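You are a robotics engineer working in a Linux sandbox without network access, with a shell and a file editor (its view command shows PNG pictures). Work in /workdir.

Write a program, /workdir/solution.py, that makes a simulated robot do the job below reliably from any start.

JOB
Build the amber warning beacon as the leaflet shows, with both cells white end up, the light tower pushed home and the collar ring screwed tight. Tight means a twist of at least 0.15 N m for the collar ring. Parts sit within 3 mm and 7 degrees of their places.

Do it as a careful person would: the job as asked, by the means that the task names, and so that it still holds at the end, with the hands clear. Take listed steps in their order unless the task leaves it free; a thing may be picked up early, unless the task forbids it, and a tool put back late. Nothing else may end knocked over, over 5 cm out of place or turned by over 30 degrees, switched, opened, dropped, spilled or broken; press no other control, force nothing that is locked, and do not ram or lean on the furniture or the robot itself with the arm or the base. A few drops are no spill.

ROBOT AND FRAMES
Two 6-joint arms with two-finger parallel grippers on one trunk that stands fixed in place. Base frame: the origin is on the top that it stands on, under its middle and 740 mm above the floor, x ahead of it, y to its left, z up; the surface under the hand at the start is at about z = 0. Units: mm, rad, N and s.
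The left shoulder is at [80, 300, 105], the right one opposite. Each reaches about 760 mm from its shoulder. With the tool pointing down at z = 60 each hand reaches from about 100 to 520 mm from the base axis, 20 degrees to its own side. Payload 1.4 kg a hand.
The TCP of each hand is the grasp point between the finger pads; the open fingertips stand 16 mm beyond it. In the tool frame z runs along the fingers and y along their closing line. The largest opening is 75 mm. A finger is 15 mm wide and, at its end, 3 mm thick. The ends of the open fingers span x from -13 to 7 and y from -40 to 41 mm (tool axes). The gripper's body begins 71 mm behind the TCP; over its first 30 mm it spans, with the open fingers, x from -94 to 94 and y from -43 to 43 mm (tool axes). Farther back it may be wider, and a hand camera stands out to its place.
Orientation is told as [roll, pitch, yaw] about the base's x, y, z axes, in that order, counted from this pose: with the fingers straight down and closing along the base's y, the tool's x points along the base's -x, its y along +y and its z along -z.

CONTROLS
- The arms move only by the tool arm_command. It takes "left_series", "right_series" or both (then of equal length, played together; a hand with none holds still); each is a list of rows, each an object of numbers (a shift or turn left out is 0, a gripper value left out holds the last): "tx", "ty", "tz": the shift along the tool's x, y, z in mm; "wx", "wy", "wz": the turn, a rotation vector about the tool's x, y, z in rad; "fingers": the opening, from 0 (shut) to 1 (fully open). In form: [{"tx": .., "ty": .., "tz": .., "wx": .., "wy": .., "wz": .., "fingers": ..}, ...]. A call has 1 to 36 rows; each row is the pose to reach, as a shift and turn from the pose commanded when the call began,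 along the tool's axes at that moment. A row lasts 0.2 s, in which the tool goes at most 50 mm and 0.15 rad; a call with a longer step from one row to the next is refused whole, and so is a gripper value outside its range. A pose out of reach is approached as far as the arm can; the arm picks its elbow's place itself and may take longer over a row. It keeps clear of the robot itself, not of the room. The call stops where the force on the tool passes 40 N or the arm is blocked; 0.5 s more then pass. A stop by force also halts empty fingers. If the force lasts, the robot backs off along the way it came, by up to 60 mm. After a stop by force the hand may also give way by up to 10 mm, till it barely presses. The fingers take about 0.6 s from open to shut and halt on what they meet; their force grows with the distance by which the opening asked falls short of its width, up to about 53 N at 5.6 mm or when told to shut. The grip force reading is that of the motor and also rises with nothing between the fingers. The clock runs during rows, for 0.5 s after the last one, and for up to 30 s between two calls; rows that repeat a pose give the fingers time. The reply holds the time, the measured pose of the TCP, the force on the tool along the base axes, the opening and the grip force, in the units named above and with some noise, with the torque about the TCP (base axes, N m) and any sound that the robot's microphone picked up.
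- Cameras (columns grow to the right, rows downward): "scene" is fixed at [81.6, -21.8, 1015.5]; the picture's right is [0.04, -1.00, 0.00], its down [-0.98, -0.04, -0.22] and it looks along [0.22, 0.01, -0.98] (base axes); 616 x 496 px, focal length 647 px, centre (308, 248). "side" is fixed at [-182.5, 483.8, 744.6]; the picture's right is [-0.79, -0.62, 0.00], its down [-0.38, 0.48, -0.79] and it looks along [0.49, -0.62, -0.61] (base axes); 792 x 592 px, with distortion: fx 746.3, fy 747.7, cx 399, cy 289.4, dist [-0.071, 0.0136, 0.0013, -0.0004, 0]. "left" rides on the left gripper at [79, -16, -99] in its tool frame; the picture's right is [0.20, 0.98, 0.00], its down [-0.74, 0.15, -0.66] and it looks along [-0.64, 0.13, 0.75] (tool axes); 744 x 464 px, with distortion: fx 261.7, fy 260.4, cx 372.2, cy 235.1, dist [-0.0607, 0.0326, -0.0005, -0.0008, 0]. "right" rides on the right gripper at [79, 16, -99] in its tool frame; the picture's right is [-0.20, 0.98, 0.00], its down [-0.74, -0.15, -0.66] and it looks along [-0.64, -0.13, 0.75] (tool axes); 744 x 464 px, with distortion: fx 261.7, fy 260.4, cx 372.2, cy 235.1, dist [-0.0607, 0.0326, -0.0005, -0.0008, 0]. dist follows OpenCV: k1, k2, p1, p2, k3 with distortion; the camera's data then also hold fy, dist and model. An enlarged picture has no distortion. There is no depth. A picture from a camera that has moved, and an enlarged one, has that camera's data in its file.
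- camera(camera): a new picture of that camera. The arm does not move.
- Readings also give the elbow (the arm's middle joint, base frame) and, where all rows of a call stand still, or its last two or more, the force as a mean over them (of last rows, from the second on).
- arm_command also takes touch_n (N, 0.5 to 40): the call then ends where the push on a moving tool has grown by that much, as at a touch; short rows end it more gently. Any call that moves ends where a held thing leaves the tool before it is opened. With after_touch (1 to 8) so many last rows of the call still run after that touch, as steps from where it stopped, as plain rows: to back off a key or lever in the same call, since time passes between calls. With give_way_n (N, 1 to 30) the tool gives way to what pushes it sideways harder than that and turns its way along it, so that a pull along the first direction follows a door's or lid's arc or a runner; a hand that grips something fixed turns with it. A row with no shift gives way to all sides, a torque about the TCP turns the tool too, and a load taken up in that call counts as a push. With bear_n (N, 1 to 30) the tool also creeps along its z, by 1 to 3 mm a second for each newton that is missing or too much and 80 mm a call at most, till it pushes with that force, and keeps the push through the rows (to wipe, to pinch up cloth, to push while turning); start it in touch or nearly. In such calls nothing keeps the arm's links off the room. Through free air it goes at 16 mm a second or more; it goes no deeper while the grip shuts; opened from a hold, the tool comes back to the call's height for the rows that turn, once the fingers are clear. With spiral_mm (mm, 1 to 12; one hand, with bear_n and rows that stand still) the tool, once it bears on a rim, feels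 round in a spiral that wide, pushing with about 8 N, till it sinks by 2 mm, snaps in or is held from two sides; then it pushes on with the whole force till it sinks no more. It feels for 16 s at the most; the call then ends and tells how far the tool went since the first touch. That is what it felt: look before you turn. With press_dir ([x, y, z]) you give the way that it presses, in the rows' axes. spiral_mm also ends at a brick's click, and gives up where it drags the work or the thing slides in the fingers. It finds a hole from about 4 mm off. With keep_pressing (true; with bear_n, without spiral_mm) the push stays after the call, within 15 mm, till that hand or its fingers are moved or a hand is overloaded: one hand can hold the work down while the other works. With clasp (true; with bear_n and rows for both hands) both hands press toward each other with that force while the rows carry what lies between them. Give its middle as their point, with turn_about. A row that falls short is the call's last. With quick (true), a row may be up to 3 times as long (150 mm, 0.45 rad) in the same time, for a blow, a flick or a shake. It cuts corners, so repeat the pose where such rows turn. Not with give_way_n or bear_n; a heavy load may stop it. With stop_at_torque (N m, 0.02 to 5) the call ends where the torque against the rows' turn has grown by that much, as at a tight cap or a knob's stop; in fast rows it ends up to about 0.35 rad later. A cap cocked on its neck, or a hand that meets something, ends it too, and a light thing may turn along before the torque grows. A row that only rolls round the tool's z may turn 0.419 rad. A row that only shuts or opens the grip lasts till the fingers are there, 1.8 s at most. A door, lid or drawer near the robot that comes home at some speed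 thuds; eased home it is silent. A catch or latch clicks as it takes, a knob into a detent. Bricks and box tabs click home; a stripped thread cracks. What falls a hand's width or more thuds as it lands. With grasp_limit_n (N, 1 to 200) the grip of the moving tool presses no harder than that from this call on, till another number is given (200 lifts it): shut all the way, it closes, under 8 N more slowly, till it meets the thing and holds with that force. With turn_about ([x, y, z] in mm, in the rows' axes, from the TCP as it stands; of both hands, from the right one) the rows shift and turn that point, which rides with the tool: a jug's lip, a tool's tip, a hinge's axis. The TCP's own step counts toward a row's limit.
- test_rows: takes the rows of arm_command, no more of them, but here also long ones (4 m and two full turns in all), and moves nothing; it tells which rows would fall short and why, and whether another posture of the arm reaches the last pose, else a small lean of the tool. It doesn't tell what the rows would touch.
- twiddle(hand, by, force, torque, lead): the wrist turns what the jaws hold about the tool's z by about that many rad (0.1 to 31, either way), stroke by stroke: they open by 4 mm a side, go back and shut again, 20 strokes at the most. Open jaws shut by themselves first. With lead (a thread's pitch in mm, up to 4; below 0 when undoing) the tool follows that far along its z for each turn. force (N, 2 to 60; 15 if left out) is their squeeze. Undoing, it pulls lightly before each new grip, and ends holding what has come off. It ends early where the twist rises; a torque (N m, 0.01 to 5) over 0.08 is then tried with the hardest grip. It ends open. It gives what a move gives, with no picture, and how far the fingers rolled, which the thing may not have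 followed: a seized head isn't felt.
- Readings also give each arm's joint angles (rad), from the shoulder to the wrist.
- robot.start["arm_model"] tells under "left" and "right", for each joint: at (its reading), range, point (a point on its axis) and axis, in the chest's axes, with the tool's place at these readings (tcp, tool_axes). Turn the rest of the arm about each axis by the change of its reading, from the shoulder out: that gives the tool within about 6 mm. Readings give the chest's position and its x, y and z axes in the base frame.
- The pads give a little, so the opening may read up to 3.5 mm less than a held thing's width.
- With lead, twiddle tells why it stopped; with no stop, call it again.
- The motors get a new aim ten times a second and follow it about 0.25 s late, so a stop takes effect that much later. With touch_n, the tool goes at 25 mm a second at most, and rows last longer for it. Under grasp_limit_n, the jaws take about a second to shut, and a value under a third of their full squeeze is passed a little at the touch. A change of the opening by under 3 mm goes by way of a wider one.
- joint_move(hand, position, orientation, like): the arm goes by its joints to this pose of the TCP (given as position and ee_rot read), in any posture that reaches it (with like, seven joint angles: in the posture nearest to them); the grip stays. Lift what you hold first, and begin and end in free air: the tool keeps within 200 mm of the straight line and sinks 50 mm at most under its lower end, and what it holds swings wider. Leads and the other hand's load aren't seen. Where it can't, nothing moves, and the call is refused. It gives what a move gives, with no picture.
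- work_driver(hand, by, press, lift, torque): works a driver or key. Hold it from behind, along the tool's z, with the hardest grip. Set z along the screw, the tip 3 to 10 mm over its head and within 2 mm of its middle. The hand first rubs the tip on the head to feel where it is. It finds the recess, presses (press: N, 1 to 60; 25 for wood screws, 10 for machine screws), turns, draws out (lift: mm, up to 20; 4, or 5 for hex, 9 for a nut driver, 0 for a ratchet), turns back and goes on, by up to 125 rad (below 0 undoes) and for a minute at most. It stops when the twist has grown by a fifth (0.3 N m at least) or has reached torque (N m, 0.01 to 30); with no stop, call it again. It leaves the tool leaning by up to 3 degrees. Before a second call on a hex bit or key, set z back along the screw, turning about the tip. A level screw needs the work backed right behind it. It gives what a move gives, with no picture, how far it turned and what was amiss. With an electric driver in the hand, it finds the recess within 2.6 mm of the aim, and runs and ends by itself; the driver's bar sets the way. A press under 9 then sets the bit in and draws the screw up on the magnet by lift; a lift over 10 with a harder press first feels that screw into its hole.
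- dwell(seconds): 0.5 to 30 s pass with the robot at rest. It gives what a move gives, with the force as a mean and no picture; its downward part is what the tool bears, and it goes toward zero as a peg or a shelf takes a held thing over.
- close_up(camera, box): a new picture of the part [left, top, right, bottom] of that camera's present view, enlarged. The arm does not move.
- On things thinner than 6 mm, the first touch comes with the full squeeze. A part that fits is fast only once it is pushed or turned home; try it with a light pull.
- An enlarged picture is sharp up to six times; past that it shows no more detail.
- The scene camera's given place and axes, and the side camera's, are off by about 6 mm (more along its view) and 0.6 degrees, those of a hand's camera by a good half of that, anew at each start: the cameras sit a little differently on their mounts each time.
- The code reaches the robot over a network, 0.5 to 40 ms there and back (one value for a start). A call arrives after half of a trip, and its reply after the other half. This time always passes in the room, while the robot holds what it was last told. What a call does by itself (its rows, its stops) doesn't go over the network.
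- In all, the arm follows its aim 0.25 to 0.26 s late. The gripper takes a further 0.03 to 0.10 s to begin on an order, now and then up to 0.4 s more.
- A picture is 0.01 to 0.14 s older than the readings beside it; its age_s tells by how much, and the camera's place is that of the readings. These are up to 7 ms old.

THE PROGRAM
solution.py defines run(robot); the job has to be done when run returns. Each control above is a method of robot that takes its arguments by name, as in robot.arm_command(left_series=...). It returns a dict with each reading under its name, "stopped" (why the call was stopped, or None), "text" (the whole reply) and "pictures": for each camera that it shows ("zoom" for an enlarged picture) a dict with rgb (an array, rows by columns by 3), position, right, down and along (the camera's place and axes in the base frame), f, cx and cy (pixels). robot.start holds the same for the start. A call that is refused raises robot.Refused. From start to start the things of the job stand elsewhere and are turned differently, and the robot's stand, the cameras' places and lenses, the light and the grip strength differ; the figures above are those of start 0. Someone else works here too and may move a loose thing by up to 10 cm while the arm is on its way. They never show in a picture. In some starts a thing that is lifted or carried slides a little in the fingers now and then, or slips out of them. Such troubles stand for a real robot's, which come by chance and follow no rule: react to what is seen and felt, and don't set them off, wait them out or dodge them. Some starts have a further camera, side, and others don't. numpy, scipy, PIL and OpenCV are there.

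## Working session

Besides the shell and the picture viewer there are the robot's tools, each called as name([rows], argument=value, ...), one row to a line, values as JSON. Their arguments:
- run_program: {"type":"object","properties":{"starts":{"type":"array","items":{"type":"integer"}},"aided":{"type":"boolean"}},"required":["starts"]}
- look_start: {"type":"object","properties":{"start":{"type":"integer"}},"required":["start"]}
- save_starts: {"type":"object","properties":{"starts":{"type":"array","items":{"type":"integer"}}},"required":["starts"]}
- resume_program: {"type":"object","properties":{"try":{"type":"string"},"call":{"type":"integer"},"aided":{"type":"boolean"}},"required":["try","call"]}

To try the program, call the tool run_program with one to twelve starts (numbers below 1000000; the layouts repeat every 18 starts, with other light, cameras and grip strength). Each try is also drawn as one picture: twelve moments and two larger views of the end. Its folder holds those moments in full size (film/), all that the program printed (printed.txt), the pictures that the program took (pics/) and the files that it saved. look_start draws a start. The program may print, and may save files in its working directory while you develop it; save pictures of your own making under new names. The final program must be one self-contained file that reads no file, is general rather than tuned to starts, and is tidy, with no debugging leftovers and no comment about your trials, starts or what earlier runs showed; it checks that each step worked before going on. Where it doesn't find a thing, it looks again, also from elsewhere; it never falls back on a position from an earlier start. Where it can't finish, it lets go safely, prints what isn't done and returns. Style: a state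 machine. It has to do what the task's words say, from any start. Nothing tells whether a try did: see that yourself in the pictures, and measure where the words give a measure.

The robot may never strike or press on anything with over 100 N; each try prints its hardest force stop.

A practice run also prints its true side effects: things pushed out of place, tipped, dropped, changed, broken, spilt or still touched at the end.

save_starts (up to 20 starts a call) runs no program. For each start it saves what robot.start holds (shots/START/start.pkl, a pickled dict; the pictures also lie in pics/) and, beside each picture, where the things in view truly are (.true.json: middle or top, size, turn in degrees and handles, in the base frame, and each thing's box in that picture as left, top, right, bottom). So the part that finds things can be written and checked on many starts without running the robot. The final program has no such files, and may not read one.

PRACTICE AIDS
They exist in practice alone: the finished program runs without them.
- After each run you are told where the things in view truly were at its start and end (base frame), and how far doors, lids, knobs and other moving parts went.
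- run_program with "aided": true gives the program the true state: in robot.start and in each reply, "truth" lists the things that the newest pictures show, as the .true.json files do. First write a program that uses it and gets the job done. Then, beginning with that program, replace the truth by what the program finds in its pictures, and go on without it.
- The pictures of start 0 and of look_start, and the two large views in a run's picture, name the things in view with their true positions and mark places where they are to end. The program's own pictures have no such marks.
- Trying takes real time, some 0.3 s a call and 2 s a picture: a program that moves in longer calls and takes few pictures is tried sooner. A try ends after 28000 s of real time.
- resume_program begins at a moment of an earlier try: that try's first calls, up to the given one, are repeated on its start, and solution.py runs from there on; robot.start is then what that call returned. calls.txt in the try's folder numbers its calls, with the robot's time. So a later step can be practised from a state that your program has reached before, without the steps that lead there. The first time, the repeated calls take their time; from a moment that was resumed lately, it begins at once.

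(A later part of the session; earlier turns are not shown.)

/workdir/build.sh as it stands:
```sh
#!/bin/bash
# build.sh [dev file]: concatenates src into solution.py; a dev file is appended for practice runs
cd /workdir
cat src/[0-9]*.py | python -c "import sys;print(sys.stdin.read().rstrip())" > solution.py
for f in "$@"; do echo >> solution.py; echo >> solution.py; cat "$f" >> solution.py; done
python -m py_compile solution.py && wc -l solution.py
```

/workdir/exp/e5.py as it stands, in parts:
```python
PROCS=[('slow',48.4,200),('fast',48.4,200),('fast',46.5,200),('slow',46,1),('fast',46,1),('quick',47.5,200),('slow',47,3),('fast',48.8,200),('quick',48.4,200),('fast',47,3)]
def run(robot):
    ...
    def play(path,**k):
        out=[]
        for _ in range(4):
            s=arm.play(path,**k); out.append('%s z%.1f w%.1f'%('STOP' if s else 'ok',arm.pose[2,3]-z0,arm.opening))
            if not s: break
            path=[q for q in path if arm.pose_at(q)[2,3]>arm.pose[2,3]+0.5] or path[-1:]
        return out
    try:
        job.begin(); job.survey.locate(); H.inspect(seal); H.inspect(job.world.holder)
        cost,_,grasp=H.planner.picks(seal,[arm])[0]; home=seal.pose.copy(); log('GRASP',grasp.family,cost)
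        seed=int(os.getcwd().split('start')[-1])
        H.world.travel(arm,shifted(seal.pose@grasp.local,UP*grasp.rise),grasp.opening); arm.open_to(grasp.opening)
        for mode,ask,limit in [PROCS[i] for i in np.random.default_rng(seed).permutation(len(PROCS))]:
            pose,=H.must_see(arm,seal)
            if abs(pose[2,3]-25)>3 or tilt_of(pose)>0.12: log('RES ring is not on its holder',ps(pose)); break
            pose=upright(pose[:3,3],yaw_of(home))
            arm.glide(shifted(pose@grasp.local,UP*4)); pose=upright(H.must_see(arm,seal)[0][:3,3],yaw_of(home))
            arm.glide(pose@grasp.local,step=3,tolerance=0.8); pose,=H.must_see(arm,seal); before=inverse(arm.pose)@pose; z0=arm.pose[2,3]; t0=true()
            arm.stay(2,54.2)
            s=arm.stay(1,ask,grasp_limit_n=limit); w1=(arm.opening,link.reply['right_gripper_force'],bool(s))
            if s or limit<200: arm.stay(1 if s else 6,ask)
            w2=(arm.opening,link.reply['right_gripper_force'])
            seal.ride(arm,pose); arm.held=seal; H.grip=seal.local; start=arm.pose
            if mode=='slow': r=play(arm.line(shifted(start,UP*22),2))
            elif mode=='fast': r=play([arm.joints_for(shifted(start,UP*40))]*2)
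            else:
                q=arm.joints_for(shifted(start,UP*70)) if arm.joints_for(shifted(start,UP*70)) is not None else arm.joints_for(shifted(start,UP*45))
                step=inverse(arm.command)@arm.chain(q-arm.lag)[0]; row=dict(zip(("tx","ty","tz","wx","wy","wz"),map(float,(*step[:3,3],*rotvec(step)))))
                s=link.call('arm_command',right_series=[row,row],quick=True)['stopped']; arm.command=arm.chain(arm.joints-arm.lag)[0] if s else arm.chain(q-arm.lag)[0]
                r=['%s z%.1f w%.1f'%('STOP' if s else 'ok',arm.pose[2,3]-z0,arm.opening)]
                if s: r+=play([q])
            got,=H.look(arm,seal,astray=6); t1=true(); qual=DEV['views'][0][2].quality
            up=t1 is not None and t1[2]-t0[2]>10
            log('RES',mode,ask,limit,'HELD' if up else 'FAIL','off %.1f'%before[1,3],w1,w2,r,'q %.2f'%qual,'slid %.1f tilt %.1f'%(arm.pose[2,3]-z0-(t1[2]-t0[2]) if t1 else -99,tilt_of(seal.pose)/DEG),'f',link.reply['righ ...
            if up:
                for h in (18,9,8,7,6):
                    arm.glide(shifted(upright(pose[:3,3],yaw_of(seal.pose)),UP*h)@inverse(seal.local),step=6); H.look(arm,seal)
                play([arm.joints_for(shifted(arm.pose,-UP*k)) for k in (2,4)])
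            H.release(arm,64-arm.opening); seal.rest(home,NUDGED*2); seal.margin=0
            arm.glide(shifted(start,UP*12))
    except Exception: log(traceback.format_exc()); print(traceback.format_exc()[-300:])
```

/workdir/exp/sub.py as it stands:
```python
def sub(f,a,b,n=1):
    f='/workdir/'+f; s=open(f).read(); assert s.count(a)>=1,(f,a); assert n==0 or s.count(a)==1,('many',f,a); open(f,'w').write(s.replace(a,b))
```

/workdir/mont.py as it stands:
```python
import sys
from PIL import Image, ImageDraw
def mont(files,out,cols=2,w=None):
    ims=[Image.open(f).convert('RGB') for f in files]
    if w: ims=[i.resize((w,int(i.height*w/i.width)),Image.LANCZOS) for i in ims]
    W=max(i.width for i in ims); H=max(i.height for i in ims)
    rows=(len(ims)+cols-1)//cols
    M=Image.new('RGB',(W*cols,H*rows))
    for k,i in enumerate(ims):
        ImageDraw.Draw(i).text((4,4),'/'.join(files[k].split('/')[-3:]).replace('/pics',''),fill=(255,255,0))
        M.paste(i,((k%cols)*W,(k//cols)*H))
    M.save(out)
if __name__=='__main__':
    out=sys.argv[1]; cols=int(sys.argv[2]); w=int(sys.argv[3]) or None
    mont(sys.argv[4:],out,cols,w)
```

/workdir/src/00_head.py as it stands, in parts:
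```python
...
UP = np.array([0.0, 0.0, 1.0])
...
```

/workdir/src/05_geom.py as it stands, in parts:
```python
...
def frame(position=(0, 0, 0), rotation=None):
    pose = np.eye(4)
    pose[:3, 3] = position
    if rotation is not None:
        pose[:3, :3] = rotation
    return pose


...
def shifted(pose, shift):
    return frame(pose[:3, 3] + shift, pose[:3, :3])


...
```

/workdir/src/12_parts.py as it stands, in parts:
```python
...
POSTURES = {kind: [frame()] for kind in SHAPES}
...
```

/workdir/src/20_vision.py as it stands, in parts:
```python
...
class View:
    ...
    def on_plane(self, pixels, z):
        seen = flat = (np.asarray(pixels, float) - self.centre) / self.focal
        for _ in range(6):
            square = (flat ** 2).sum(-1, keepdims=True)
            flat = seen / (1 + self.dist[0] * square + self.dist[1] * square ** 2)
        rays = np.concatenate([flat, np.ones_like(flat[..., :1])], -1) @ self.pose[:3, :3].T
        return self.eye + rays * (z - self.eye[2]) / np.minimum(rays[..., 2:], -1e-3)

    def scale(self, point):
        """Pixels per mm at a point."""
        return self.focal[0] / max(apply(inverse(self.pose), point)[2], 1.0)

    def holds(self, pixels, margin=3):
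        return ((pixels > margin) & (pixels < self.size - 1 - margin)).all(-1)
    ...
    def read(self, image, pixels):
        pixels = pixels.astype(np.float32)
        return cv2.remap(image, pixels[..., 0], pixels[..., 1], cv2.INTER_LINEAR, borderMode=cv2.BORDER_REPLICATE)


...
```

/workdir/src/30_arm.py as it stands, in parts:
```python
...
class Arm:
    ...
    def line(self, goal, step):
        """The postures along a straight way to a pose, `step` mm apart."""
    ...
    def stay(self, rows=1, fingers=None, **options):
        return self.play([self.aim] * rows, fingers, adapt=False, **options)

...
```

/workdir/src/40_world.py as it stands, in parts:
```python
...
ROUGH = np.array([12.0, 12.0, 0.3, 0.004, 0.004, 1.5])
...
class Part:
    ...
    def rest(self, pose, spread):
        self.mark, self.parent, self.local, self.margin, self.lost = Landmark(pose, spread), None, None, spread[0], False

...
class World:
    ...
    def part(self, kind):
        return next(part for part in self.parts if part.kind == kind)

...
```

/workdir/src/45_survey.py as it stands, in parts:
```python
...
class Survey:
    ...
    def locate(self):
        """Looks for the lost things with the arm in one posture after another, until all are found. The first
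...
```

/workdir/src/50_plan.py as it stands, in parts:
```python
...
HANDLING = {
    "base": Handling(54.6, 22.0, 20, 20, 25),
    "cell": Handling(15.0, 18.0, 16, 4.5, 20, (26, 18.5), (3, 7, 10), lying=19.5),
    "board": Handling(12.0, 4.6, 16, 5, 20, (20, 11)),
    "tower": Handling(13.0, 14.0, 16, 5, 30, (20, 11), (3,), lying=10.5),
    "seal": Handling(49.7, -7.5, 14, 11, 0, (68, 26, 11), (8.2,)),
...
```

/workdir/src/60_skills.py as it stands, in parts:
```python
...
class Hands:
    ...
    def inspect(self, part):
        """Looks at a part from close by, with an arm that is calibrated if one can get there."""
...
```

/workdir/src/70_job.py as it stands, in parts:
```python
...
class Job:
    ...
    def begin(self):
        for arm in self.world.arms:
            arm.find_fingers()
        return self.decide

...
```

```bash
cd /workdir && awk '/RES quick 47.5/{p=1} p' runs/031_start11/log.txt | head -40 | sed 's/F \[[^]]*\] T \[[^]]*\]//; s/moved.*->//' | cut -c1-200; ls exp; grep -l "seal" runs/01[3-9]_*/solution.py
```

```text
[49 73s] RES quick 47.5 200 HELD off -0.1 (48.7, 7.2, False) (48.7, 7.2) ['ok z70.2 w47.6'] q 0.72 slid 3.2 tilt 2.0 f 0.6
[50 76s]    arm r 8   w 47.6 0.9  
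[51 76s] look seal q 0.84 n 130  [290.8  57.2  41.5] yaw 0.5 tilt 0.8
[52 77s]    arm r 2   w 47.6 0.5  
[53 77s] look seal q 0.90 n 138  [291.4  56.5  35.3] yaw 0.5 tilt 0.5
[54 78s]    arm r 1   w 47.6 0.9  
[55 78s] look seal q 0.92 n 141  [292.6  56.3  31.1] yaw 0.6 tilt 0.5
[56 79s]    arm r 1   w 47.6 0.5  
[57 79s] look seal q 0.89 n 137  [290.7  57.3  28.5] yaw 0.8 tilt 0.6
[58 80s]    arm r 1   w 47.6 1.0  
[59 80s] look seal q 0.90 n 139  [290.9  56.2  28.2] yaw 0.6 tilt 0.3
[60 81s]    arm r 2   w 47.6 0.8  
[61 82s]    arm r 2   w 63.5 0.1  
[62 83s]    arm r 1 {'grasp_limit_n': 200}  w 63.5 0.1  
[63 84s]    arm r 1   w 63.5 0.0  
[64 84s] look seal q 0.97 n 166  [288.1  58.3  25.7] yaw 0.2 tilt 1.8
[65 85s]    arm r 1   w 63.5 0.1  
[66 85s] look seal q 0.97 n 168  [289.4  58.2  26. ] yaw 0.4 tilt 1.7
[67 86s]    arm r 2   w 63.5 0.0  
[68 87s]    arm r 1   w 63.5 0.1  
[69 88s]    arm r 1   w 63.5 0.1  
[70 88s]    arm r 1   w 63.5 0.0  
[71 89s]    arm r 1   w 63.5 0.1  
[72 90s]    arm r 1   w 63.5 0.0  
[73 90s] look seal q 0.99 n 167  [289.8  58.1  25.3] yaw 0.5 tilt 1.6
[74 91s]    arm r 2   w 54.5 0.1  
[75 92s]    arm r 1 {'grasp_limit_n': 3}  w 48.7 7.1  
[76 94s]    arm r 6   w 48.7 6.9  
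[77 96s]    arm r 12   w 50.5 0.1 stopped in row 9 (right hand): the held thing left the tool; the commanded pose is now the measured one stopped in row 9 (right hand): the held thing left the tool; t
[78 98s]    arm r 7   w 47.6 0.0  
[79 98s] look seal q 0.32 n 53  [283.4  60.9  42.6] yaw 0.5 tilt 5.4
[79 98s] RES slow 47 3 FAIL off -1.0 (48.7, 7.1, False) (48.7, 6.9) ['STOP z9.9 w50.5', 'ok z19.7 w47.6'] q 0.32 slid 20.7 tilt 1.5 f 0.0
[80 100s]    arm r 2   w 63.5 0.1  
[81 100s]    arm r 1 {'grasp_limit_n': 200}  w 63.5 0.0  
[82 101s]    arm r 1   w 63.5 0.0  
[83 101s] look seal q 1.00 n 141  [292.1  55.9  24.8] yaw 0.2 tilt 0.3
[84 102s]    arm r 1   w 63.5 0.0  
[85 102s] look seal q 1.00 n 140  [292.1  55.9  24.5] yaw 0.2 tilt 0.3
[86 104s]    arm r 3   w 63.5 0.0  
[87 105s]    arm r 1   w 63.5 0.2  
__pycache__
a_fric.py
ba.pkl
ba.py
common.py
dev.py
e1.py
e2.py
e3.py
e4.py
e5.py
e_fric.py
ecommon.py
errs.py
errs2.py
fingers.py
lib0.py
measure.py
params.json
resid.py
s1.py
shapes_p.py
sub.py
sv.py
t1.py
t2.py
t3.py
t4.py
t5.py
t6.py
t7.py
t8.py
t9.py
t_fingers.py
runs/013_start0/solution.py
runs/014_start0/solution.py
runs/015_start0/solution.py
runs/016_start0/solution.py
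runs/017_start0/solution.py
runs/018_start0/solution.py
runs/019_start0/solution.py
```

```bash
cd /workdir && for r in 013 014 015 016 017 018 019; do echo "=== $r"; grep -n '  arm \|seal' runs/${r}_start0/log.txt | grep -v 'look base' | sed 's/F \[[^]]*\] T \[[^]]*\]//; s/moved.*->//; s/stopped in row \([0-9]*\) (right hand): the held.*/LEFT(\1)/' | cut -c1-130 | tail -n +8 | head -32; done
```

```text
=== 013
10:[209 245s]    arm r 24   w 75.0 0.1  
17:[211 245s] INSPECT seal
18:[212 252s]    arm r 20   w 75.0 0.0  
19:[213 252s] look seal q 0.96 n 162  [264.8  50.   24.5] yaw 92.0 tilt 0.1
21:[214 254s]    arm r 2   w 64.0 0.0  
22:[215 254s] look seal q 0.98 n 168  [265.8  49.5  24.3] yaw 91.5 tilt 0.2
23:[216 255s]    arm r 1   w 64.0 0.0  
24:[217 256s]    arm r 2   w 64.0 0.0  
25:[218 256s] look seal q 0.99 n 170  [265.6  49.4  23.7] yaw 91.7 tilt 0.1
26:[219 257s]    arm r 3   w 64.0 0.0  
27:[220 257s] look seal q 0.99 n 171  [266.2  49.   24. ] yaw 91.8 tilt 0.1
28:[220 257s] STATE 220 at seal
=== 014
8:[228 269s]    arm r 6   w 49.2 0.7  
9:[229 269s] look seal q 0.89 n 139  [267.7  49.9  36.5] yaw 92.2 tilt 0.2
12:[230 271s]    arm r 4   w 46.0 0.1  
13:[231 271s] look seal q 0.27 n 42  [262.6  46.   36.9] yaw 92.2 tilt 1.5
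14:[232 273s]    arm r 4   w 43.0 0.0  
15:[233 273s] look seal q 0.28 n 41  [262.7  46.1  36.7] yaw 92.2 tilt 1.3
16:[234 274s]    arm r 4   w 40.0 0.1  
17:[235 274s] look seal q 0.29 n 41  [264.   44.9  37.3] yaw 92.2 tilt 1.9
=== 015
8:[228 263s] look seal q 0.99 n 154  [265.6  50.1  25.9] yaw 92.2 tilt 0.6
10:[229 266s]    arm r 6   w 33.5 0.1 LEFT(6)
13:    arm.glide(shifted(arm.pose,UP*15),step=3); H.look(arm,seal); log('local',ps(part.local)); dump(H,'held')
=== 016
8:[228 263s] look seal q 0.96 n 150  [266.9  49.5  24.1] yaw 92.3 tilt 0.1
10:[229 264s]    arm r 1   w 48.5 3.1  
11:[230 264s] look seal q 0.98 n 153  [267.8  50.4  24.8] yaw 92.3 tilt 1.2
13:[231 265s]    arm r 1   w 48.0 1.1  
14:[232 265s] look seal q 0.95 n 146  [268.5  51.   25.4] yaw 92.2 tilt 1.9
16:[233 266s]    arm r 1   w 47.5 0.1  
17:[234 266s] look seal q 0.99 n 155  [267.8  51.4  22. ] yaw 92.5 tilt 0.9
19:[235 267s]    arm r 1   w 35.5 0.0 LEFT(1)
22:    arm.glide(shifted(s,UP*2.5*k),step=3); H.look(arm,seal); log('local',ps(part.local),tw(twist_to(s,arm.pose)))
=== 017
10:[228 263s] look seal q 0.97 n 151  [266.7  49.6  26. ] yaw 92.6 tilt 0.9
12:[229 264s]    arm r 1   w 48.5 1.8  
13:[230 265s]    arm r 1   w 61.5 0.0  
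15:[231 265s] look seal q 0.64 n 110  [268.2  52.2  24.5] yaw 92.7 tilt 1.2
16:[232 267s]    arm r 4   w 61.5 0.0  
17:[233 267s]    arm r 1   w 61.5 0.0  
18:[234 268s]    arm r 1   w 61.5 0.1  
19:[235 268s] look seal q 0.60 n 103  [268.2  52.6  24.8] yaw 94.2 tilt 0.9
20:[236 270s]    arm r 1   w 55.5 0.0  
21:[237 271s]    arm r 1 {'grasp_limit_n': 1.5}  w 48.8 5.5  
22:[238 271s] look seal q 0.56 n 86  [268.8  52.3  23.3] yaw 95.3 tilt 0.8
24:[239 274s]    arm r 5   w 47.8 7.6  
25:[240 274s] look seal q 0.49 n 75  [267.   50.2  30.4] yaw 95.7 tilt 0.9
27:[241 275s]    arm r 2   w 48.8 5.4  
28:[242 276s]    arm r 1   w 62.8 0.1  
30:[243 276s] look seal q 0.98 n 169  [268.3  50.6  24.7] yaw 92.2 tilt 2.5
31:[244 277s]    arm r 3   w 62.8 0.1  
32:[245 277s] look seal q 0.99 n 170  [268.  51.  24.] yaw 92.6 tilt 2.5
33:[246 279s]    arm r 1   w 54.2 0.1  
34:[247 280s]    arm r 1 {'grasp_limit_n': 10}  w 48.8 8.2  
35:[248 280s] look seal q 0.96 n 151  [267.9  50.4  25.1] yaw 93.9 tilt 2.2
37:[249 282s]    arm r 5   w 47.8 12.4  
38:[250 282s] look seal q 0.60 n 94  [266.   48.6  30.6] yaw 93.6 tilt 5.7
40:[251 283s]    arm r 1   w 48.5 13.4  
41:[252 284s]    arm r 1   w 62.5 0.2  
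43:[253 284s] look seal q 0.99 n 170  [267.6  50.8  25. ] yaw 93.7 tilt 2.5
44:[254 285s]    arm r 1   w 62.5 0.1  
45:[255 286s]    arm r 1   w 62.5 0.1  
46:[256 286s]    arm r 1   w 62.5 0.1  
47:[257 287s]    arm r 1   w 62.5 0.1  
48:[258 288s]    arm r 1   w 62.5 0.2  
49:[259 289s]    arm r 1   w 62.5 0.1  
=== 018
9:[237 281s]    arm r 1   w 60.2 0.1  
10:[238 282s]    arm r 1   w 60.2 0.1  
11:[239 283s]    arm r 1   w 60.2 0.0  
12:[240 283s]    arm r 1   w 60.2 0.1  
13:[241 284s]    arm r 1   w 60.2 0.0  
14:[242 284s] look seal q 0.98 n 169  [252.7 -36.1  -1.3] yaw 0.0 tilt 0.2
17:[243 286s]    arm r 1   w 48.5 0.9  
18:[244 287s]    arm r 1   w 48.5 0.2  
19:[245 287s] look seal q 0.97 n 151  [252.3 -36.7  -1.7] yaw -0.0 tilt 0.3
20:[246 288s]    arm r 1   w 45.5 0.1  
21:[247 289s]    arm r 1   w 45.5 2.0  
22:[248 289s] look seal q 0.49 n 75  [252.8 -35.2  -1. ] yaw 0.0 tilt 0.4
23:[249 291s]    arm r 1   w 42.0 2.0  
24:[250 292s]    arm r 1   w 42.0 1.2  
25:[251 292s] look seal q 0.37 n 52  [252.9 -33.7  -0.1] yaw 0.0 tilt 0.4
26:[252 293s]    arm r 1   w 38.0 1.3  
27:[253 294s]    arm r 1   w 38.0 1.8  
28:[254 294s] look seal q 0.22 n 28  [252.6 -36.   -1.4] yaw 0.0 tilt 0.2
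29:[255 296s]    arm r 5   w 37.8 0.1  
30:[256 296s] look seal q 0.89 n 122  [252.4 -38.6  -2.5] yaw 0.0 tilt 0.8
=== 019
9:[228 265s]    arm r 12   w 48.2 0.5  
10:[229 265s] look seal q 0.84 n 127  [266.7  50.7  38. ] yaw 92.2 tilt 1.6
13:[229 265s] INSERT right seal  1.0455182036952777
14:[230 270s]    arm r 19   w 48.2 0.0  
15:[230 270s] ALIGN right seal  68 1.5
17:[231 270s] look seal q 0.75 n 114  [ 269.9 -300.5  113.1] yaw 28.9 tilt 0.2
18:[232 271s]    arm r 1   w 48.2 0.8  
20:[233 271s] look seal q 0.75 n 114  [ 269.8 -301.2  112.9] yaw 28.8 tilt 0.1
21:[234 274s]    arm r 9   w 49.0 5.4  
22:[234 274s] ALIGN right seal  26 0.45
24:[235 274s] look seal q 0.83 n 107  [ 268.9 -301.5   74.2] yaw 28.5 tilt 1.5
25:[236 275s]    arm r 1   w 49.0 5.5  
27:[237 275s] look seal q 0.82 n 106  [ 268.7 -301.    71.7] yaw 28.8 tilt 2.1
28:[238 276s]    arm r 1   w 49.0 5.4  
30:[239 276s] look seal q 0.80 n 102  [ 268.8 -300.4   71.5] yaw 29.2 tilt 2.1
31:[240 277s]    arm r 1   w 49.0 4.8  
33:[241 277s] look seal q 0.80 n 102  [ 268.8 -300.4   71.4] yaw 29.2 tilt 2.1
34:[242 278s]    arm r 3   w 49.0 5.3  
35:[242 278s] ALIGN right seal  11 0.45
37:[243 278s] look seal q 0.87 n 93  [ 271.  -300.4   58.3] yaw 29.2 tilt 1.7
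38:[244 280s]    arm r 1   w 49.0 5.0  
40:[245 280s] look seal q 0.88 n 88  [ 269.6 -300.1   56.7] yaw 29.2 tilt 1.7
41:[246 282s]    arm r 5   w 49.0 5.1  
43:[247 282s] look seal q 0.92 n 81  [ 269.5 -301.2   50.6] yaw 28.9 tilt 12.7
46:[250 284s]    arm r 3   w 59.0 0.0  
48:[251 284s] look seal q 0.58 n 55  [ 271.  -301.7   43.7] yaw 29.6 tilt 2.4
49:[251 284s] seal [ 0.  -0.7 43.4] yaw 0.0 tilt 2.6
50:[252 285s]    arm r 4   w 59.0 0.1  
52:[253 285s] look seal q 0.51 n 51  [ 269.  -301.4   46.7] yaw 29.6 tilt 3.3
53:[253 285s] seal [-1.1 -0.3 45.7] yaw 0.0 tilt 3.1
54:[253 285s] STATE 253 seal done
```

```bash
cd /workdir && grep '  arm \|seal' runs/030_start0/log.txt | grep -v 'look seal' | sed 's/F \[[^]]*\] T \[[^]]*\]//; s/moved.*->//; s/stopped in row \([0-9]*\) (right hand): the held.*/LEFT(\1)/' | cut -c1-110; ls runs/030_start0/pics | grep png | tr '\n' ' '
```

```text
[256 347s]    arm r 2   w 54.0 0.2  
[257 348s]    arm r 1   w 49.0 15.1  
[258 348s]    arm r 1   w 49.0 15.5  
[259 348s] ASK 47.0 hand z 31.9 seal [275.6  48.9  25.7] yaw 5.2 tilt 6.1 w 49.0
[260 349s]    arm r 1   w 49.0 15.1  
[261 349s] ASK 47.0 hand z 32.7 seal [275.6  48.5  26.5] yaw 5.3 tilt 6.2 w 49.0
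[262 350s]    arm r 1   w 49.0 15.1  
[263 350s] ASK 47.0 hand z 33.3 seal [274.9  48.7  27.1] yaw 5.3 tilt 6.3 w 49.0
[264 352s]    arm r 1   w 50.8 0.1 LEFT(1)
[265 352s] ASK 47.0 hand z 34.1 seal [275.   48.6  27.2] yaw 4.9 tilt 7.2 w 50.8
[266 353s]    arm r 1   w 50.0 0.0 LEFT(1)
[267 353s] ASK 47.0 hand z 39.1 seal [271.9  46.9  31.3] yaw 5.2 tilt 5.9 w 50.0
[268 354s]    arm r 1   w 48.2 13.1  
[269 354s] ASK 47.0 hand z 40.7 seal [270.1  48.1  33. ] yaw 5.4 tilt 6.3 w 48.2
[270 355s]    arm r 1   w 48.0 12.6  
[271 355s] ASK 47.0 hand z 41.4 seal [270.   47.8  33.7] yaw 5.4 tilt 6.3 w 48.0
[272 356s]    arm r 1   w 51.0 0.1 LEFT(1)
[273 356s] ASK 47.0 hand z 42.6 seal [270.8  47.3  32.9] yaw 5.3 tilt 6.5 w 51.0
[274 357s]    arm r 2   w 49.0 15.4  
[275 358s]    arm r 2   w 63.0 0.0  
[276 359s]    arm r 1 {'grasp_limit_n': 200}  w 63.0 0.0  
[277 360s]    arm r 1   w 63.0 0.1  
[278 360s]    arm r 1   w 63.0 0.1  
[279 361s]    arm r 1   w 63.0 0.1  
[280 362s]    arm r 1   w 63.0 0.0  
[281 363s]    arm r 1   w 63.0 0.0  
[282 364s]    arm r 1   w 63.0 0.0  
[284 365s]    arm r 2   w 54.0 0.1  
[285 366s]    arm r 1   w 48.5 35.0  
[286 366s]    arm r 1   w 48.5 35.0  
[287 366s] ASK 45.0 hand z 31.7 seal [275.3  48.9  25.3] yaw 5.2 tilt 4.8 w 48.5
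[288 367s]    arm r 1   w 48.5 34.8  
[289 367s] ASK 45.0 hand z 32.0 seal [275.1  48.5  25.5] yaw 5.1 tilt 4.8 w 48.5
[290 369s]    arm r 1   w 47.2 11.5 LEFT(1)
[291 369s] ASK 45.0 hand z 35.2 seal [273.4  48.8  28.4] yaw 5.2 tilt 4.0 w 47.2
[292 370s]    arm r 1   w 48.8 30.2  
[293 370s] ASK 45.0 hand z 34.2 seal [275.8  47.3  24.2] yaw 5.0 tilt 0.9 w 48.8
[294 371s]    arm r 1   w 48.8 30.6  
[295 371s] ASK 45.0 hand z 34.2 seal [274.7  47.2  24.1] yaw 5.1 tilt 0.8 w 48.8
[296 372s]    arm r 1   w 48.8 31.1  
[297 372s] ASK 45.0 hand z 35.0 seal [274.7  47.3  24.7] yaw 5.1 tilt 0.8 w 48.8
[298 373s]    arm r 1   w 46.8 21.2 LEFT(1)
[299 373s] ASK 45.0 hand z 37.2 seal [276.3  49.5  22.8] yaw 5.3 tilt 3.7 w 46.8
[300 374s]    arm r 1   w 43.0 0.0 LEFT(1)
[301 374s] ASK 45.0 hand z 42.4 seal [278.2  49.5  28. ] yaw 5.1 tilt 3.8 w 43.0
[302 375s]    arm r 2   w 48.0 24.1  
[303 376s]    arm r 2   w 62.0 0.0  
[304 377s]    arm r 1 {'grasp_limit_n': 200}  w 62.0 0.0  
[305 378s]    arm r 1   w 62.0 0.1  
[306 378s]    arm r 1   w 62.0 0.1  
[307 379s]    arm r 1   w 62.0 0.6  
283_zoom.png 284_zoom.png 288_zoom.png 290_zoom.png 292_zoom.png 294_zoom.png 296_zoom.png 298_zoom.png 300_zoom.png 302_zoom.png 313_zoom.png 317_zoom.png 319_zoom.png 321_zoom.png 323_zoom.png 325_zoom.png 327_zoom.png 329_zoom.png 331_zoom.png 
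```

```bash
cd /workdir && python mont.py pics/m1.png 3 640 $(for n in 288 292 294 296 298 302 317 321 329; do echo runs/030_start0/pics/${n}_zoom.png; done)
```

```text
(no output)
```

View /workdir/pics/m1.png

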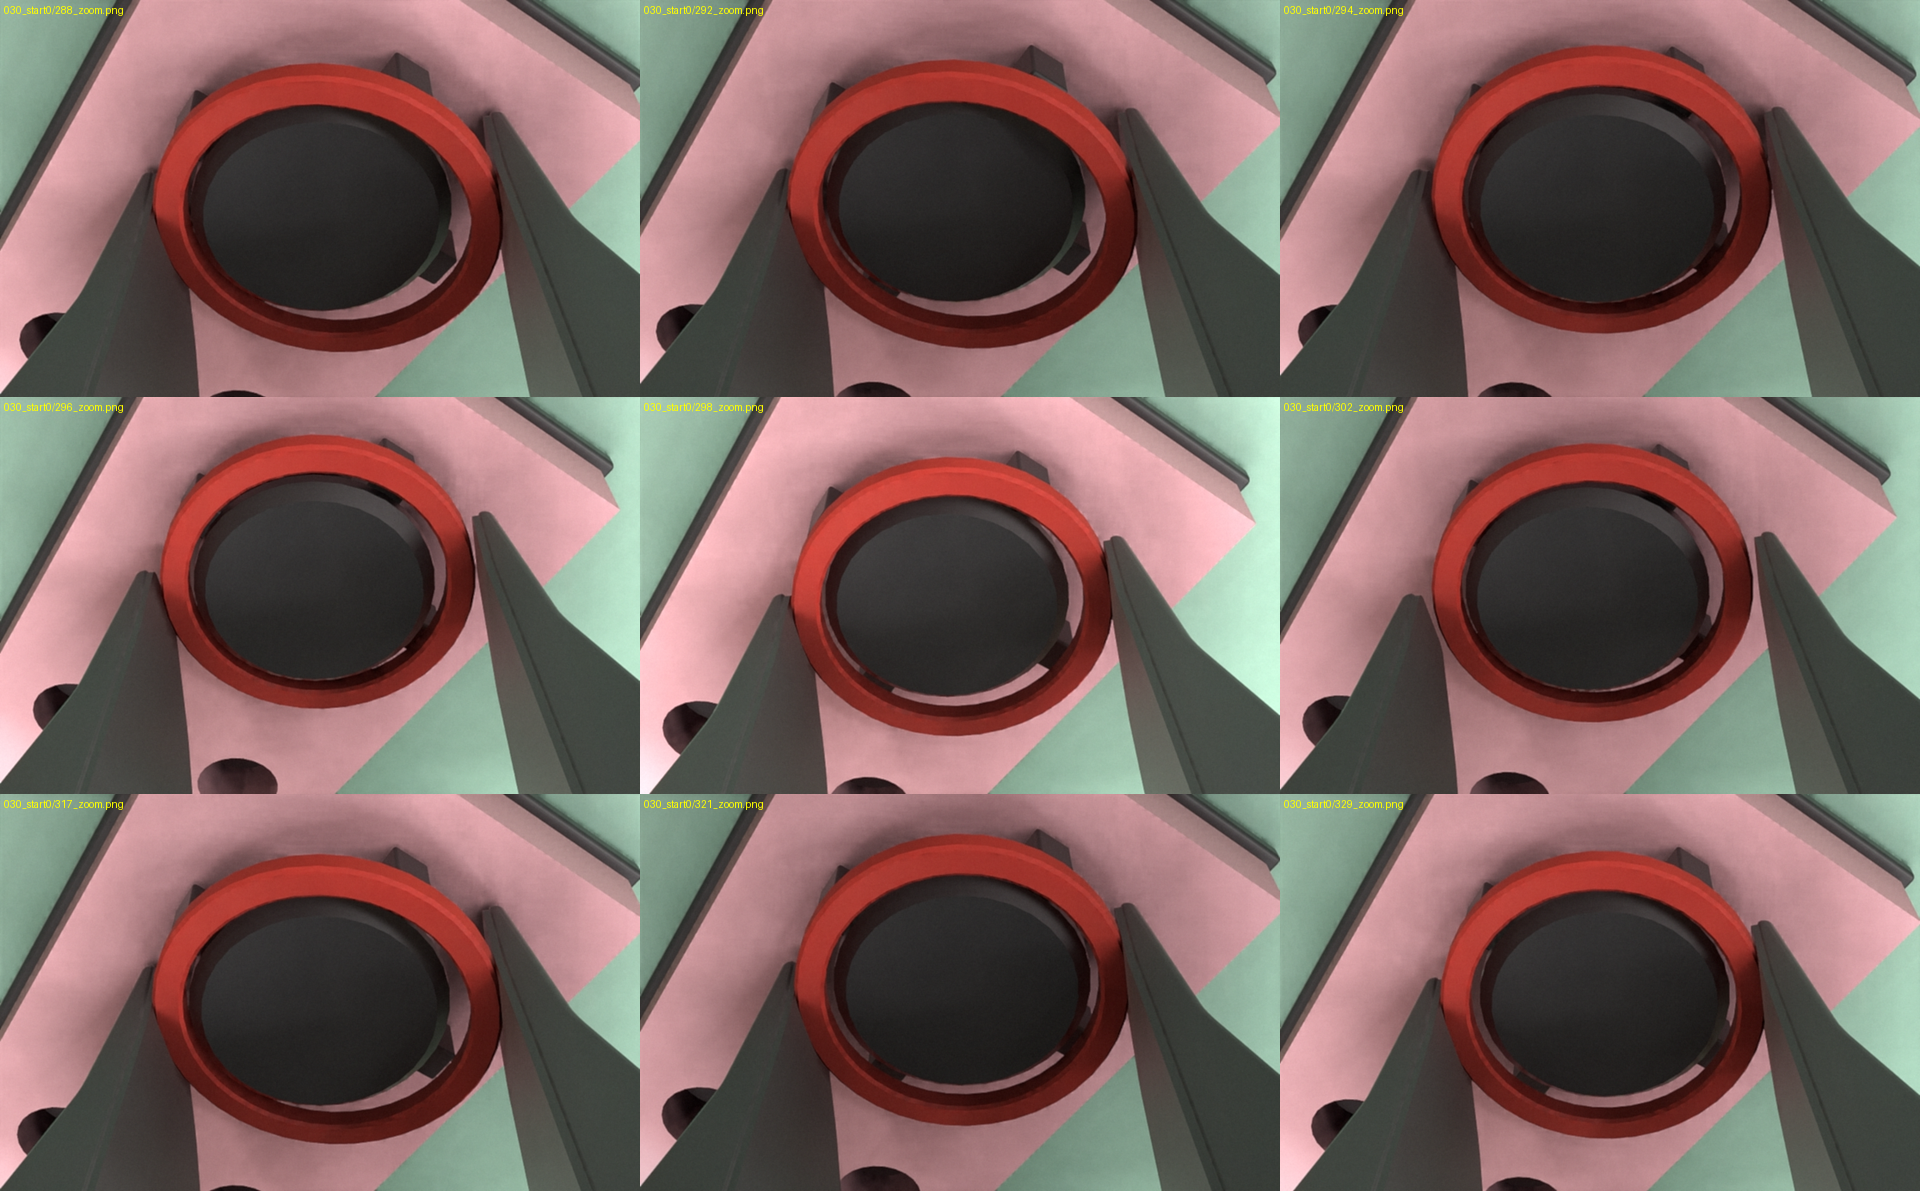

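```bash
cd /workdir
python - <<'E'
exec(open('/workdir/exp/sub.py').read())
s=open('/workdir/exp/e5.py').read()
s=s.replace("PROCS=[('slow',48.4,200),('fast',48.4,200),('fast',46.5,200),('slow',46,1),('fast',46,1),('quick',47.5,200),('slow',47,3),('fast',48.8,200),('quick',48.4,200),('fast',47,3)]","PROCS=[('quick',2.3,200),('fast',2.3,200),('slow',2.0,200),('quick',2.3,200),('fast',2.3,200),('mid',2.0,200),('quick',1.5,200),('mid',2.3,200),('fast',1.5,200)]\nPOSTURES['seal']=POSTURES['seal'][:1]; HANDLING['seal'].tips=-8.2")
s=s.replace("job.begin(); job.survey.locate(); H.inspect(seal); H.inspect(job.world.holder)","""job.begin(); T=robot.start['truth']; T=T['things'] if isinstance(T,dict) else T
        for kind,name in (('seal','seal ring'),('base','beacon base'),('lens','amber lens')):
            c=next((t['centre'] for t in T if t['name']==name),None)
            if c: job.world.part(kind).rest(frame([c[0],c[1],25 if kind=='seal' else 0]),ROUGH)
        H.inspect(seal); ask0=48.6""")
s=s.replace("for mode,ask,limit in [PROCS[i] for i in np.random.default_rng(seed).permutation(len(PROCS))]:","for mode,ask,limit in [PROCS[i] for i in np.random.default_rng(seed).permutation(len(PROCS))]+[(('quick',0,200),('fast',0,15),('mid',0,200),('quick',0,15))[seed%4]]:")
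s=s.replace("""            arm.stay(2,54.2)
            s=arm.stay(1,ask,grasp_limit_n=limit); w1=(arm.opening,link.reply['right_gripper_force'],bool(s))
            if s or limit<200: arm.stay(1 if s else 6,ask)
""","""            w1=[]
            if ask:
                for _ in range(6):
                    arm.stay(2,54.2)
                    if arm.stay(1,ask0): arm.stay(1,ask0)
                    f=link.reply['right_gripper_force']; w1.append((round(ask0,2),arm.opening,f))
                    if abs(f-ask)<1.0: break
                    ask0+=float(np.clip((f-ask)/10,-0.3,0.6))*0.8
            else:
                arm.stay(2,54.2); arm.stay(1,0,grasp_limit_n=limit)
""")
s=s.replace("            elif mode=='fast':","            elif mode=='mid': r=play(arm.line(shifted(start,UP*30),8))\n            elif mode=='fast':")
s=s.replace("'off %.1f'%before[1,3]","'off %.1f depth %.1f'%(before[1,3],16-before[2,3])")
open('/workdir/exp/e6.py','w').write(s)
E
./build.sh exp/dev.py exp/e6.py
```

```text
2324 solution.py
```

run_program(starts=[8,17,10,19], aided=true)

```text
start 8: the program ran to its end; ended at 199 s after 248 calls; force stops 0; side effects: none; picture: runs/032_start8/film.png
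truly, at the start (base frame, mm): beacon base middle [322.0, -202.0, 37.0], turned -96.0 degrees; blue cell middle [422.0, -50.0, 14.0], turned 58.0 degrees; blue cell middle [158.0, -158.0, 14.0], turned -119.0 degrees; round flasher board middle [138.0, -212.0, 6.0], turned 114.0 degrees; seal ring middle [285.0, -30.0, 27.0], turned 86.0 degrees; amber lens middle [330.0, -328.0, 31.0], turned -13.0 degrees; light tower middle [238.0, -151.0, 7.0], turned -151.0 degrees; collar ring middle [147.0, -47.0, 10.0], turned 50.0 degrees; flasher board middle [416.0, 264.0, 21.0], turned -90.0 degrees; flasher board middle [372.0, 264.0, 21.0], turned -90.0 degrees; red lens middle [388.0, 360.0, 22.0], turned -94.0 degrees; parts holder middle [393.0, 240.0, 10.0], turned -90.0 degrees; flasher board middle [416.0, 216.0, 21.0], turned -90.0 degrees; flasher board middle [372.0, 216.0, 21.0], turned -90.0 degrees; speaker middle [273.0, 240.0, 9.0], turned 90.0 degrees; light bar base middle [273.0, 405.0, 16.0], turned -90.0 degrees
truly, at the end (base frame, mm): beacon base middle [322.0, -202.0, 37.0], turned -96.0 degrees; blue cell middle [422.0, -50.0, 14.0], turned 58.0 degrees; blue cell middle [158.0, -158.0, 14.0], turned -119.0 degrees; round flasher board middle [138.0, -212.0, 6.0], turned 114.0 degrees; seal ring middle [294.0, -40.0, 27.0], turned 79.0 degrees; amber lens middle [330.0, -328.0, 31.0], turned -13.0 degrees; light tower middle [238.0, -151.0, 7.0], turned -151.0 degrees; collar ring middle [147.0, -47.0, 10.0], turned 50.0 degrees; parts holder middle [324.0, -35.0, 15.0], turned -93.0 degrees; flasher board middle [416.0, 264.0, 21.0], turned -90.0 degrees; flasher board middle [372.0, 264.0, 21.0], turned -90.0 degrees; red lens middle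 [388.0, 360.0, 22.0], turned -94.0 degrees; parts holder middle [393.0, 240.0, 10.0], turned -90.0 degrees; flasher board middle [416.0, 216.0, 21.0], turned -90.0 degrees; flasher board middle [372.0, 216.0, 21.0], turned -90.0 degrees; speaker middle [273.0, 240.0, 9.0], turned 90.0 degrees

start 17: the program ran to its end; ended at 127 s after 140 calls; force stops 0; side effects: none; picture: runs/032_start17/film.png
truly, at the start (base frame, mm): beacon base middle [159.0, -75.0, 37.0], turned 41.0 degrees; blue cell middle [337.0, 121.0, 14.0], turned -29.0 degrees; blue cell middle [302.0, -81.0, 14.0], turned 11.0 degrees; round flasher board middle [129.0, -171.0, 6.0], turned 140.0 degrees; seal ring middle [178.0, 57.0, 27.0], turned 102.0 degrees; amber lens middle [284.0, -286.0, 31.0], turned -70.0 degrees; light tower middle [378.0, -113.0, 7.0], turned 8.0 degrees; collar ring middle [303.0, -153.0, 10.0], turned 117.0 degrees; flasher board middle [366.0, 314.0, 21.0], turned -90.0 degrees; flasher board middle [366.0, 266.0, 21.0], turned -90.0 degrees; parts holder middle [343.0, 290.0, 10.0], turned -90.0 degrees; flasher board middle [322.0, 314.0, 21.0], turned -90.0 degrees; flasher board middle [322.0, 266.0, 21.0], turned -90.0 degrees; red lens middle [338.0, 410.0, 22.0], turned -94.0 degrees; leaflet middle [547.0, -203.0, 133.0], turned -89.0 degrees; speaker middle [223.0, 290.0, 9.0], turned 90.0 degrees
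truly, at the end (base frame, mm): beacon base middle [159.0, -75.0, 37.0], turned 41.0 degrees; blue cell middle [337.0, 121.0, 14.0], turned -29.0 degrees; blue cell middle [302.0, -81.0, 14.0], turned 11.0 degrees; round flasher board middle [129.0, -171.0, 6.0], turned 140.0 degrees; seal ring middle [182.0, 63.0, 26.0], turned 105.0 degrees; amber lens middle [284.0, -286.0, 31.0], turned -70.0 degrees; light tower middle [378.0, -113.0, 7.0], turned 8.0 degrees; collar ring middle [303.0, -153.0, 10.0], turned 117.0 degrees; parts holder middle [216.0, 65.0, 15.0], turned -78.0 degrees; flasher board middle [366.0, 314.0, 21.0], turned -90.0 degrees; flasher board middle [366.0, 266.0, 21.0], turned -90.0 degrees; parts holder middle [343.0, 290.0, 10.0], turned -90.0 degrees; flasher board middle [322.0, 314.0, 21.0], turned -90.0 degrees; flasher board middle [322.0, 266.0, 21.0], turned -90.0 degrees; red lens middle [338.0, 410.0, 22.0], turned -94.0 degrees; speaker middle [223.0, 290.0, 9.0], turned 90.0 degrees
Traceback (most recent call last):
  File "solution.py", line 2289, in run
    pose,=H.must_see(arm,seal)
          ~~~~~~~~~~^^^^^^^^^^
  File "solution.py", line 1650, in must_see
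    raise Missing(part)
<run_path>.Missing: the seal is not where it was expected

start 10: the program ran to its end; ended at 173 s after 213 calls; force stops 0; side effects: none; picture: runs/032_start10/film.png
truly, at the start (base frame, mm): beacon base middle [203.0, -420.0, 37.0], turned 20.0 degrees; blue cell middle [363.0, -70.0, 14.0], turned -124.0 degrees; blue cell middle [228.0, -169.0, 14.0], turned -173.0 degrees; round flasher board middle [380.0, -324.0, 6.0], turned 123.0 degrees; seal ring middle [304.0, -168.0, 27.0], turned 61.0 degrees; amber lens middle [302.0, -306.0, 31.0], turned 14.0 degrees; light tower middle [339.0, -447.0, 7.0], turned -161.0 degrees; collar ring middle [410.0, -428.0, 10.0], turned -65.0 degrees; red lens middle [388.0, 260.0, 22.0], turned -94.0 degrees; light bar base middle [273.0, 305.0, 16.0], turned -90.0 degrees; flasher board middle [416.0, 164.0, 21.0], turned -90.0 degrees; flasher board middle [372.0, 164.0, 21.0], turned -90.0 degrees; parts holder middle [338.0, -187.0, 15.0], turned -119.0 degrees; parts holder middle [393.0, 140.0, 10.0], turned -90.0 degrees; flasher board middle [416.0, 116.0, 21.0], turned -90.0 degrees; flasher board middle [372.0, 116.0, 21.0], turned -90.0 degrees
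truly, at the end (base frame, mm): beacon base middle [203.0, -420.0, 37.0], turned 20.0 degrees; blue cell middle [363.0, -70.0, 14.0], turned -124.0 degrees; blue cell middle [228.0, -169.0, 14.0], turned -173.0 degrees; round flasher board middle [380.0, -324.0, 6.0], turned 123.0 degrees; seal ring middle [300.0, -169.0, 27.0], turned 66.0 degrees; amber lens middle [302.0, -306.0, 31.0], turned 14.0 degrees; light tower middle [339.0, -447.0, 7.0], turned -161.0 degrees; collar ring middle [410.0, -428.0, 10.0], turned -65.0 degrees; parts holder middle [335.0, -184.0, 15.0], turned -119.0 degrees; red lens middle [388.0, 260.0, 22.0], turned -94.0 degrees; light bar base middle [273.0, 305.0, 16.0], turned -90.0 degrees; flasher board middle [416.0, 164.0, 21.0], turned -90.0 degrees; flasher board middle [372.0, 164.0, 21.0], turned -90.0 degrees; parts holder middle [393.0, 140.0, 10.0], turned -90.0 degrees; flasher board middle [416.0, 116.0, 21.0], turned -90.0 degrees; flasher board middle [372.0, 116.0, 21.0], turned -90.0 degrees
Traceback (most recent call last):
  File "solution.py", line 2289, in run
    pose,=H.must_see(arm,seal)
          ~~~~~~~~~~^^^^^^^^^^
  File "solution.py", line 1650, in must_see
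    raise Missing(part)
<run_path>.Missing: the seal is not where it was expected

start 19: the program ran to its end; ended at 226 s after 263 calls; force stops 0; side effects: none; picture: runs/032_start19/film.png
truly, at the start (base frame, mm): beacon base middle [350.0, -79.0, 37.0], turned -96.0 degrees; blue cell middle [337.0, 73.0, 14.0], turned 13.0 degrees; blue cell middle [76.0, -56.0, 14.0], turned 52.0 degrees; round flasher board middle [205.0, -156.0, 6.0], turned 84.0 degrees; seal ring middle [187.0, -19.0, 27.0], turned 90.0 degrees; amber lens middle [351.0, -281.0, 31.0], turned 155.0 degrees; light tower middle [138.0, -224.0, 7.0], turned 155.0 degrees; collar ring middle [196.0, -319.0, 10.0], turned -163.0 degrees; flasher board middle [316.0, 264.0, 21.0], turned -90.0 degrees; flasher board middle [316.0, 216.0, 21.0], turned -90.0 degrees; red lens middle [288.0, 360.0, 22.0], turned -94.0 degrees; parts holder middle [293.0, 240.0, 10.0], turned -90.0 degrees; leaflet middle [517.0, 405.0, 133.0], turned -90.0 degrees; flasher board middle [272.0, 216.0, 21.0], turned -90.0 degrees; leaflet middle [525.0, -171.0, 133.0], turned -91.0 degrees; light bar base middle [173.0, 405.0, 16.0], turned -90.0 degrees
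truly, at the end (base frame, mm): beacon base middle [350.0, -79.0, 37.0], turned -96.0 degrees; blue cell middle [337.0, 73.0, 14.0], turned 13.0 degrees; blue cell middle [76.0, -56.0, 14.0], turned 52.0 degrees; round flasher board middle [205.0, -156.0, 6.0], turned 84.0 degrees; seal ring middle [189.0, -15.0, 27.0], turned 86.0 degrees; amber lens middle [351.0, -281.0, 31.0], turned 155.0 degrees; light tower middle [138.0, -224.0, 7.0], turned 155.0 degrees; collar ring middle [196.0, -319.0, 10.0], turned -163.0 degrees; parts holder middle [224.0, -18.0, 15.0], turned -89.0 degrees; flasher board middle [316.0, 264.0, 21.0], turned -90.0 degrees; flasher board middle [316.0, 216.0, 21.0], turned -90.0 degrees; red lens middle [288.0, 360.0, 22.0], turned -94.0 degrees; parts holder middle [293.0, 240.0, 10.0], turned -90.0 degrees; leaflet middle [517.0, 405.0, 133.0], turned -90.0 degrees; flasher board middle [272.0, 216.0, 21.0], turned -90.0 degrees; light bar base middle [173.0, 405.0, 16.0], turned -90.0 degrees
```

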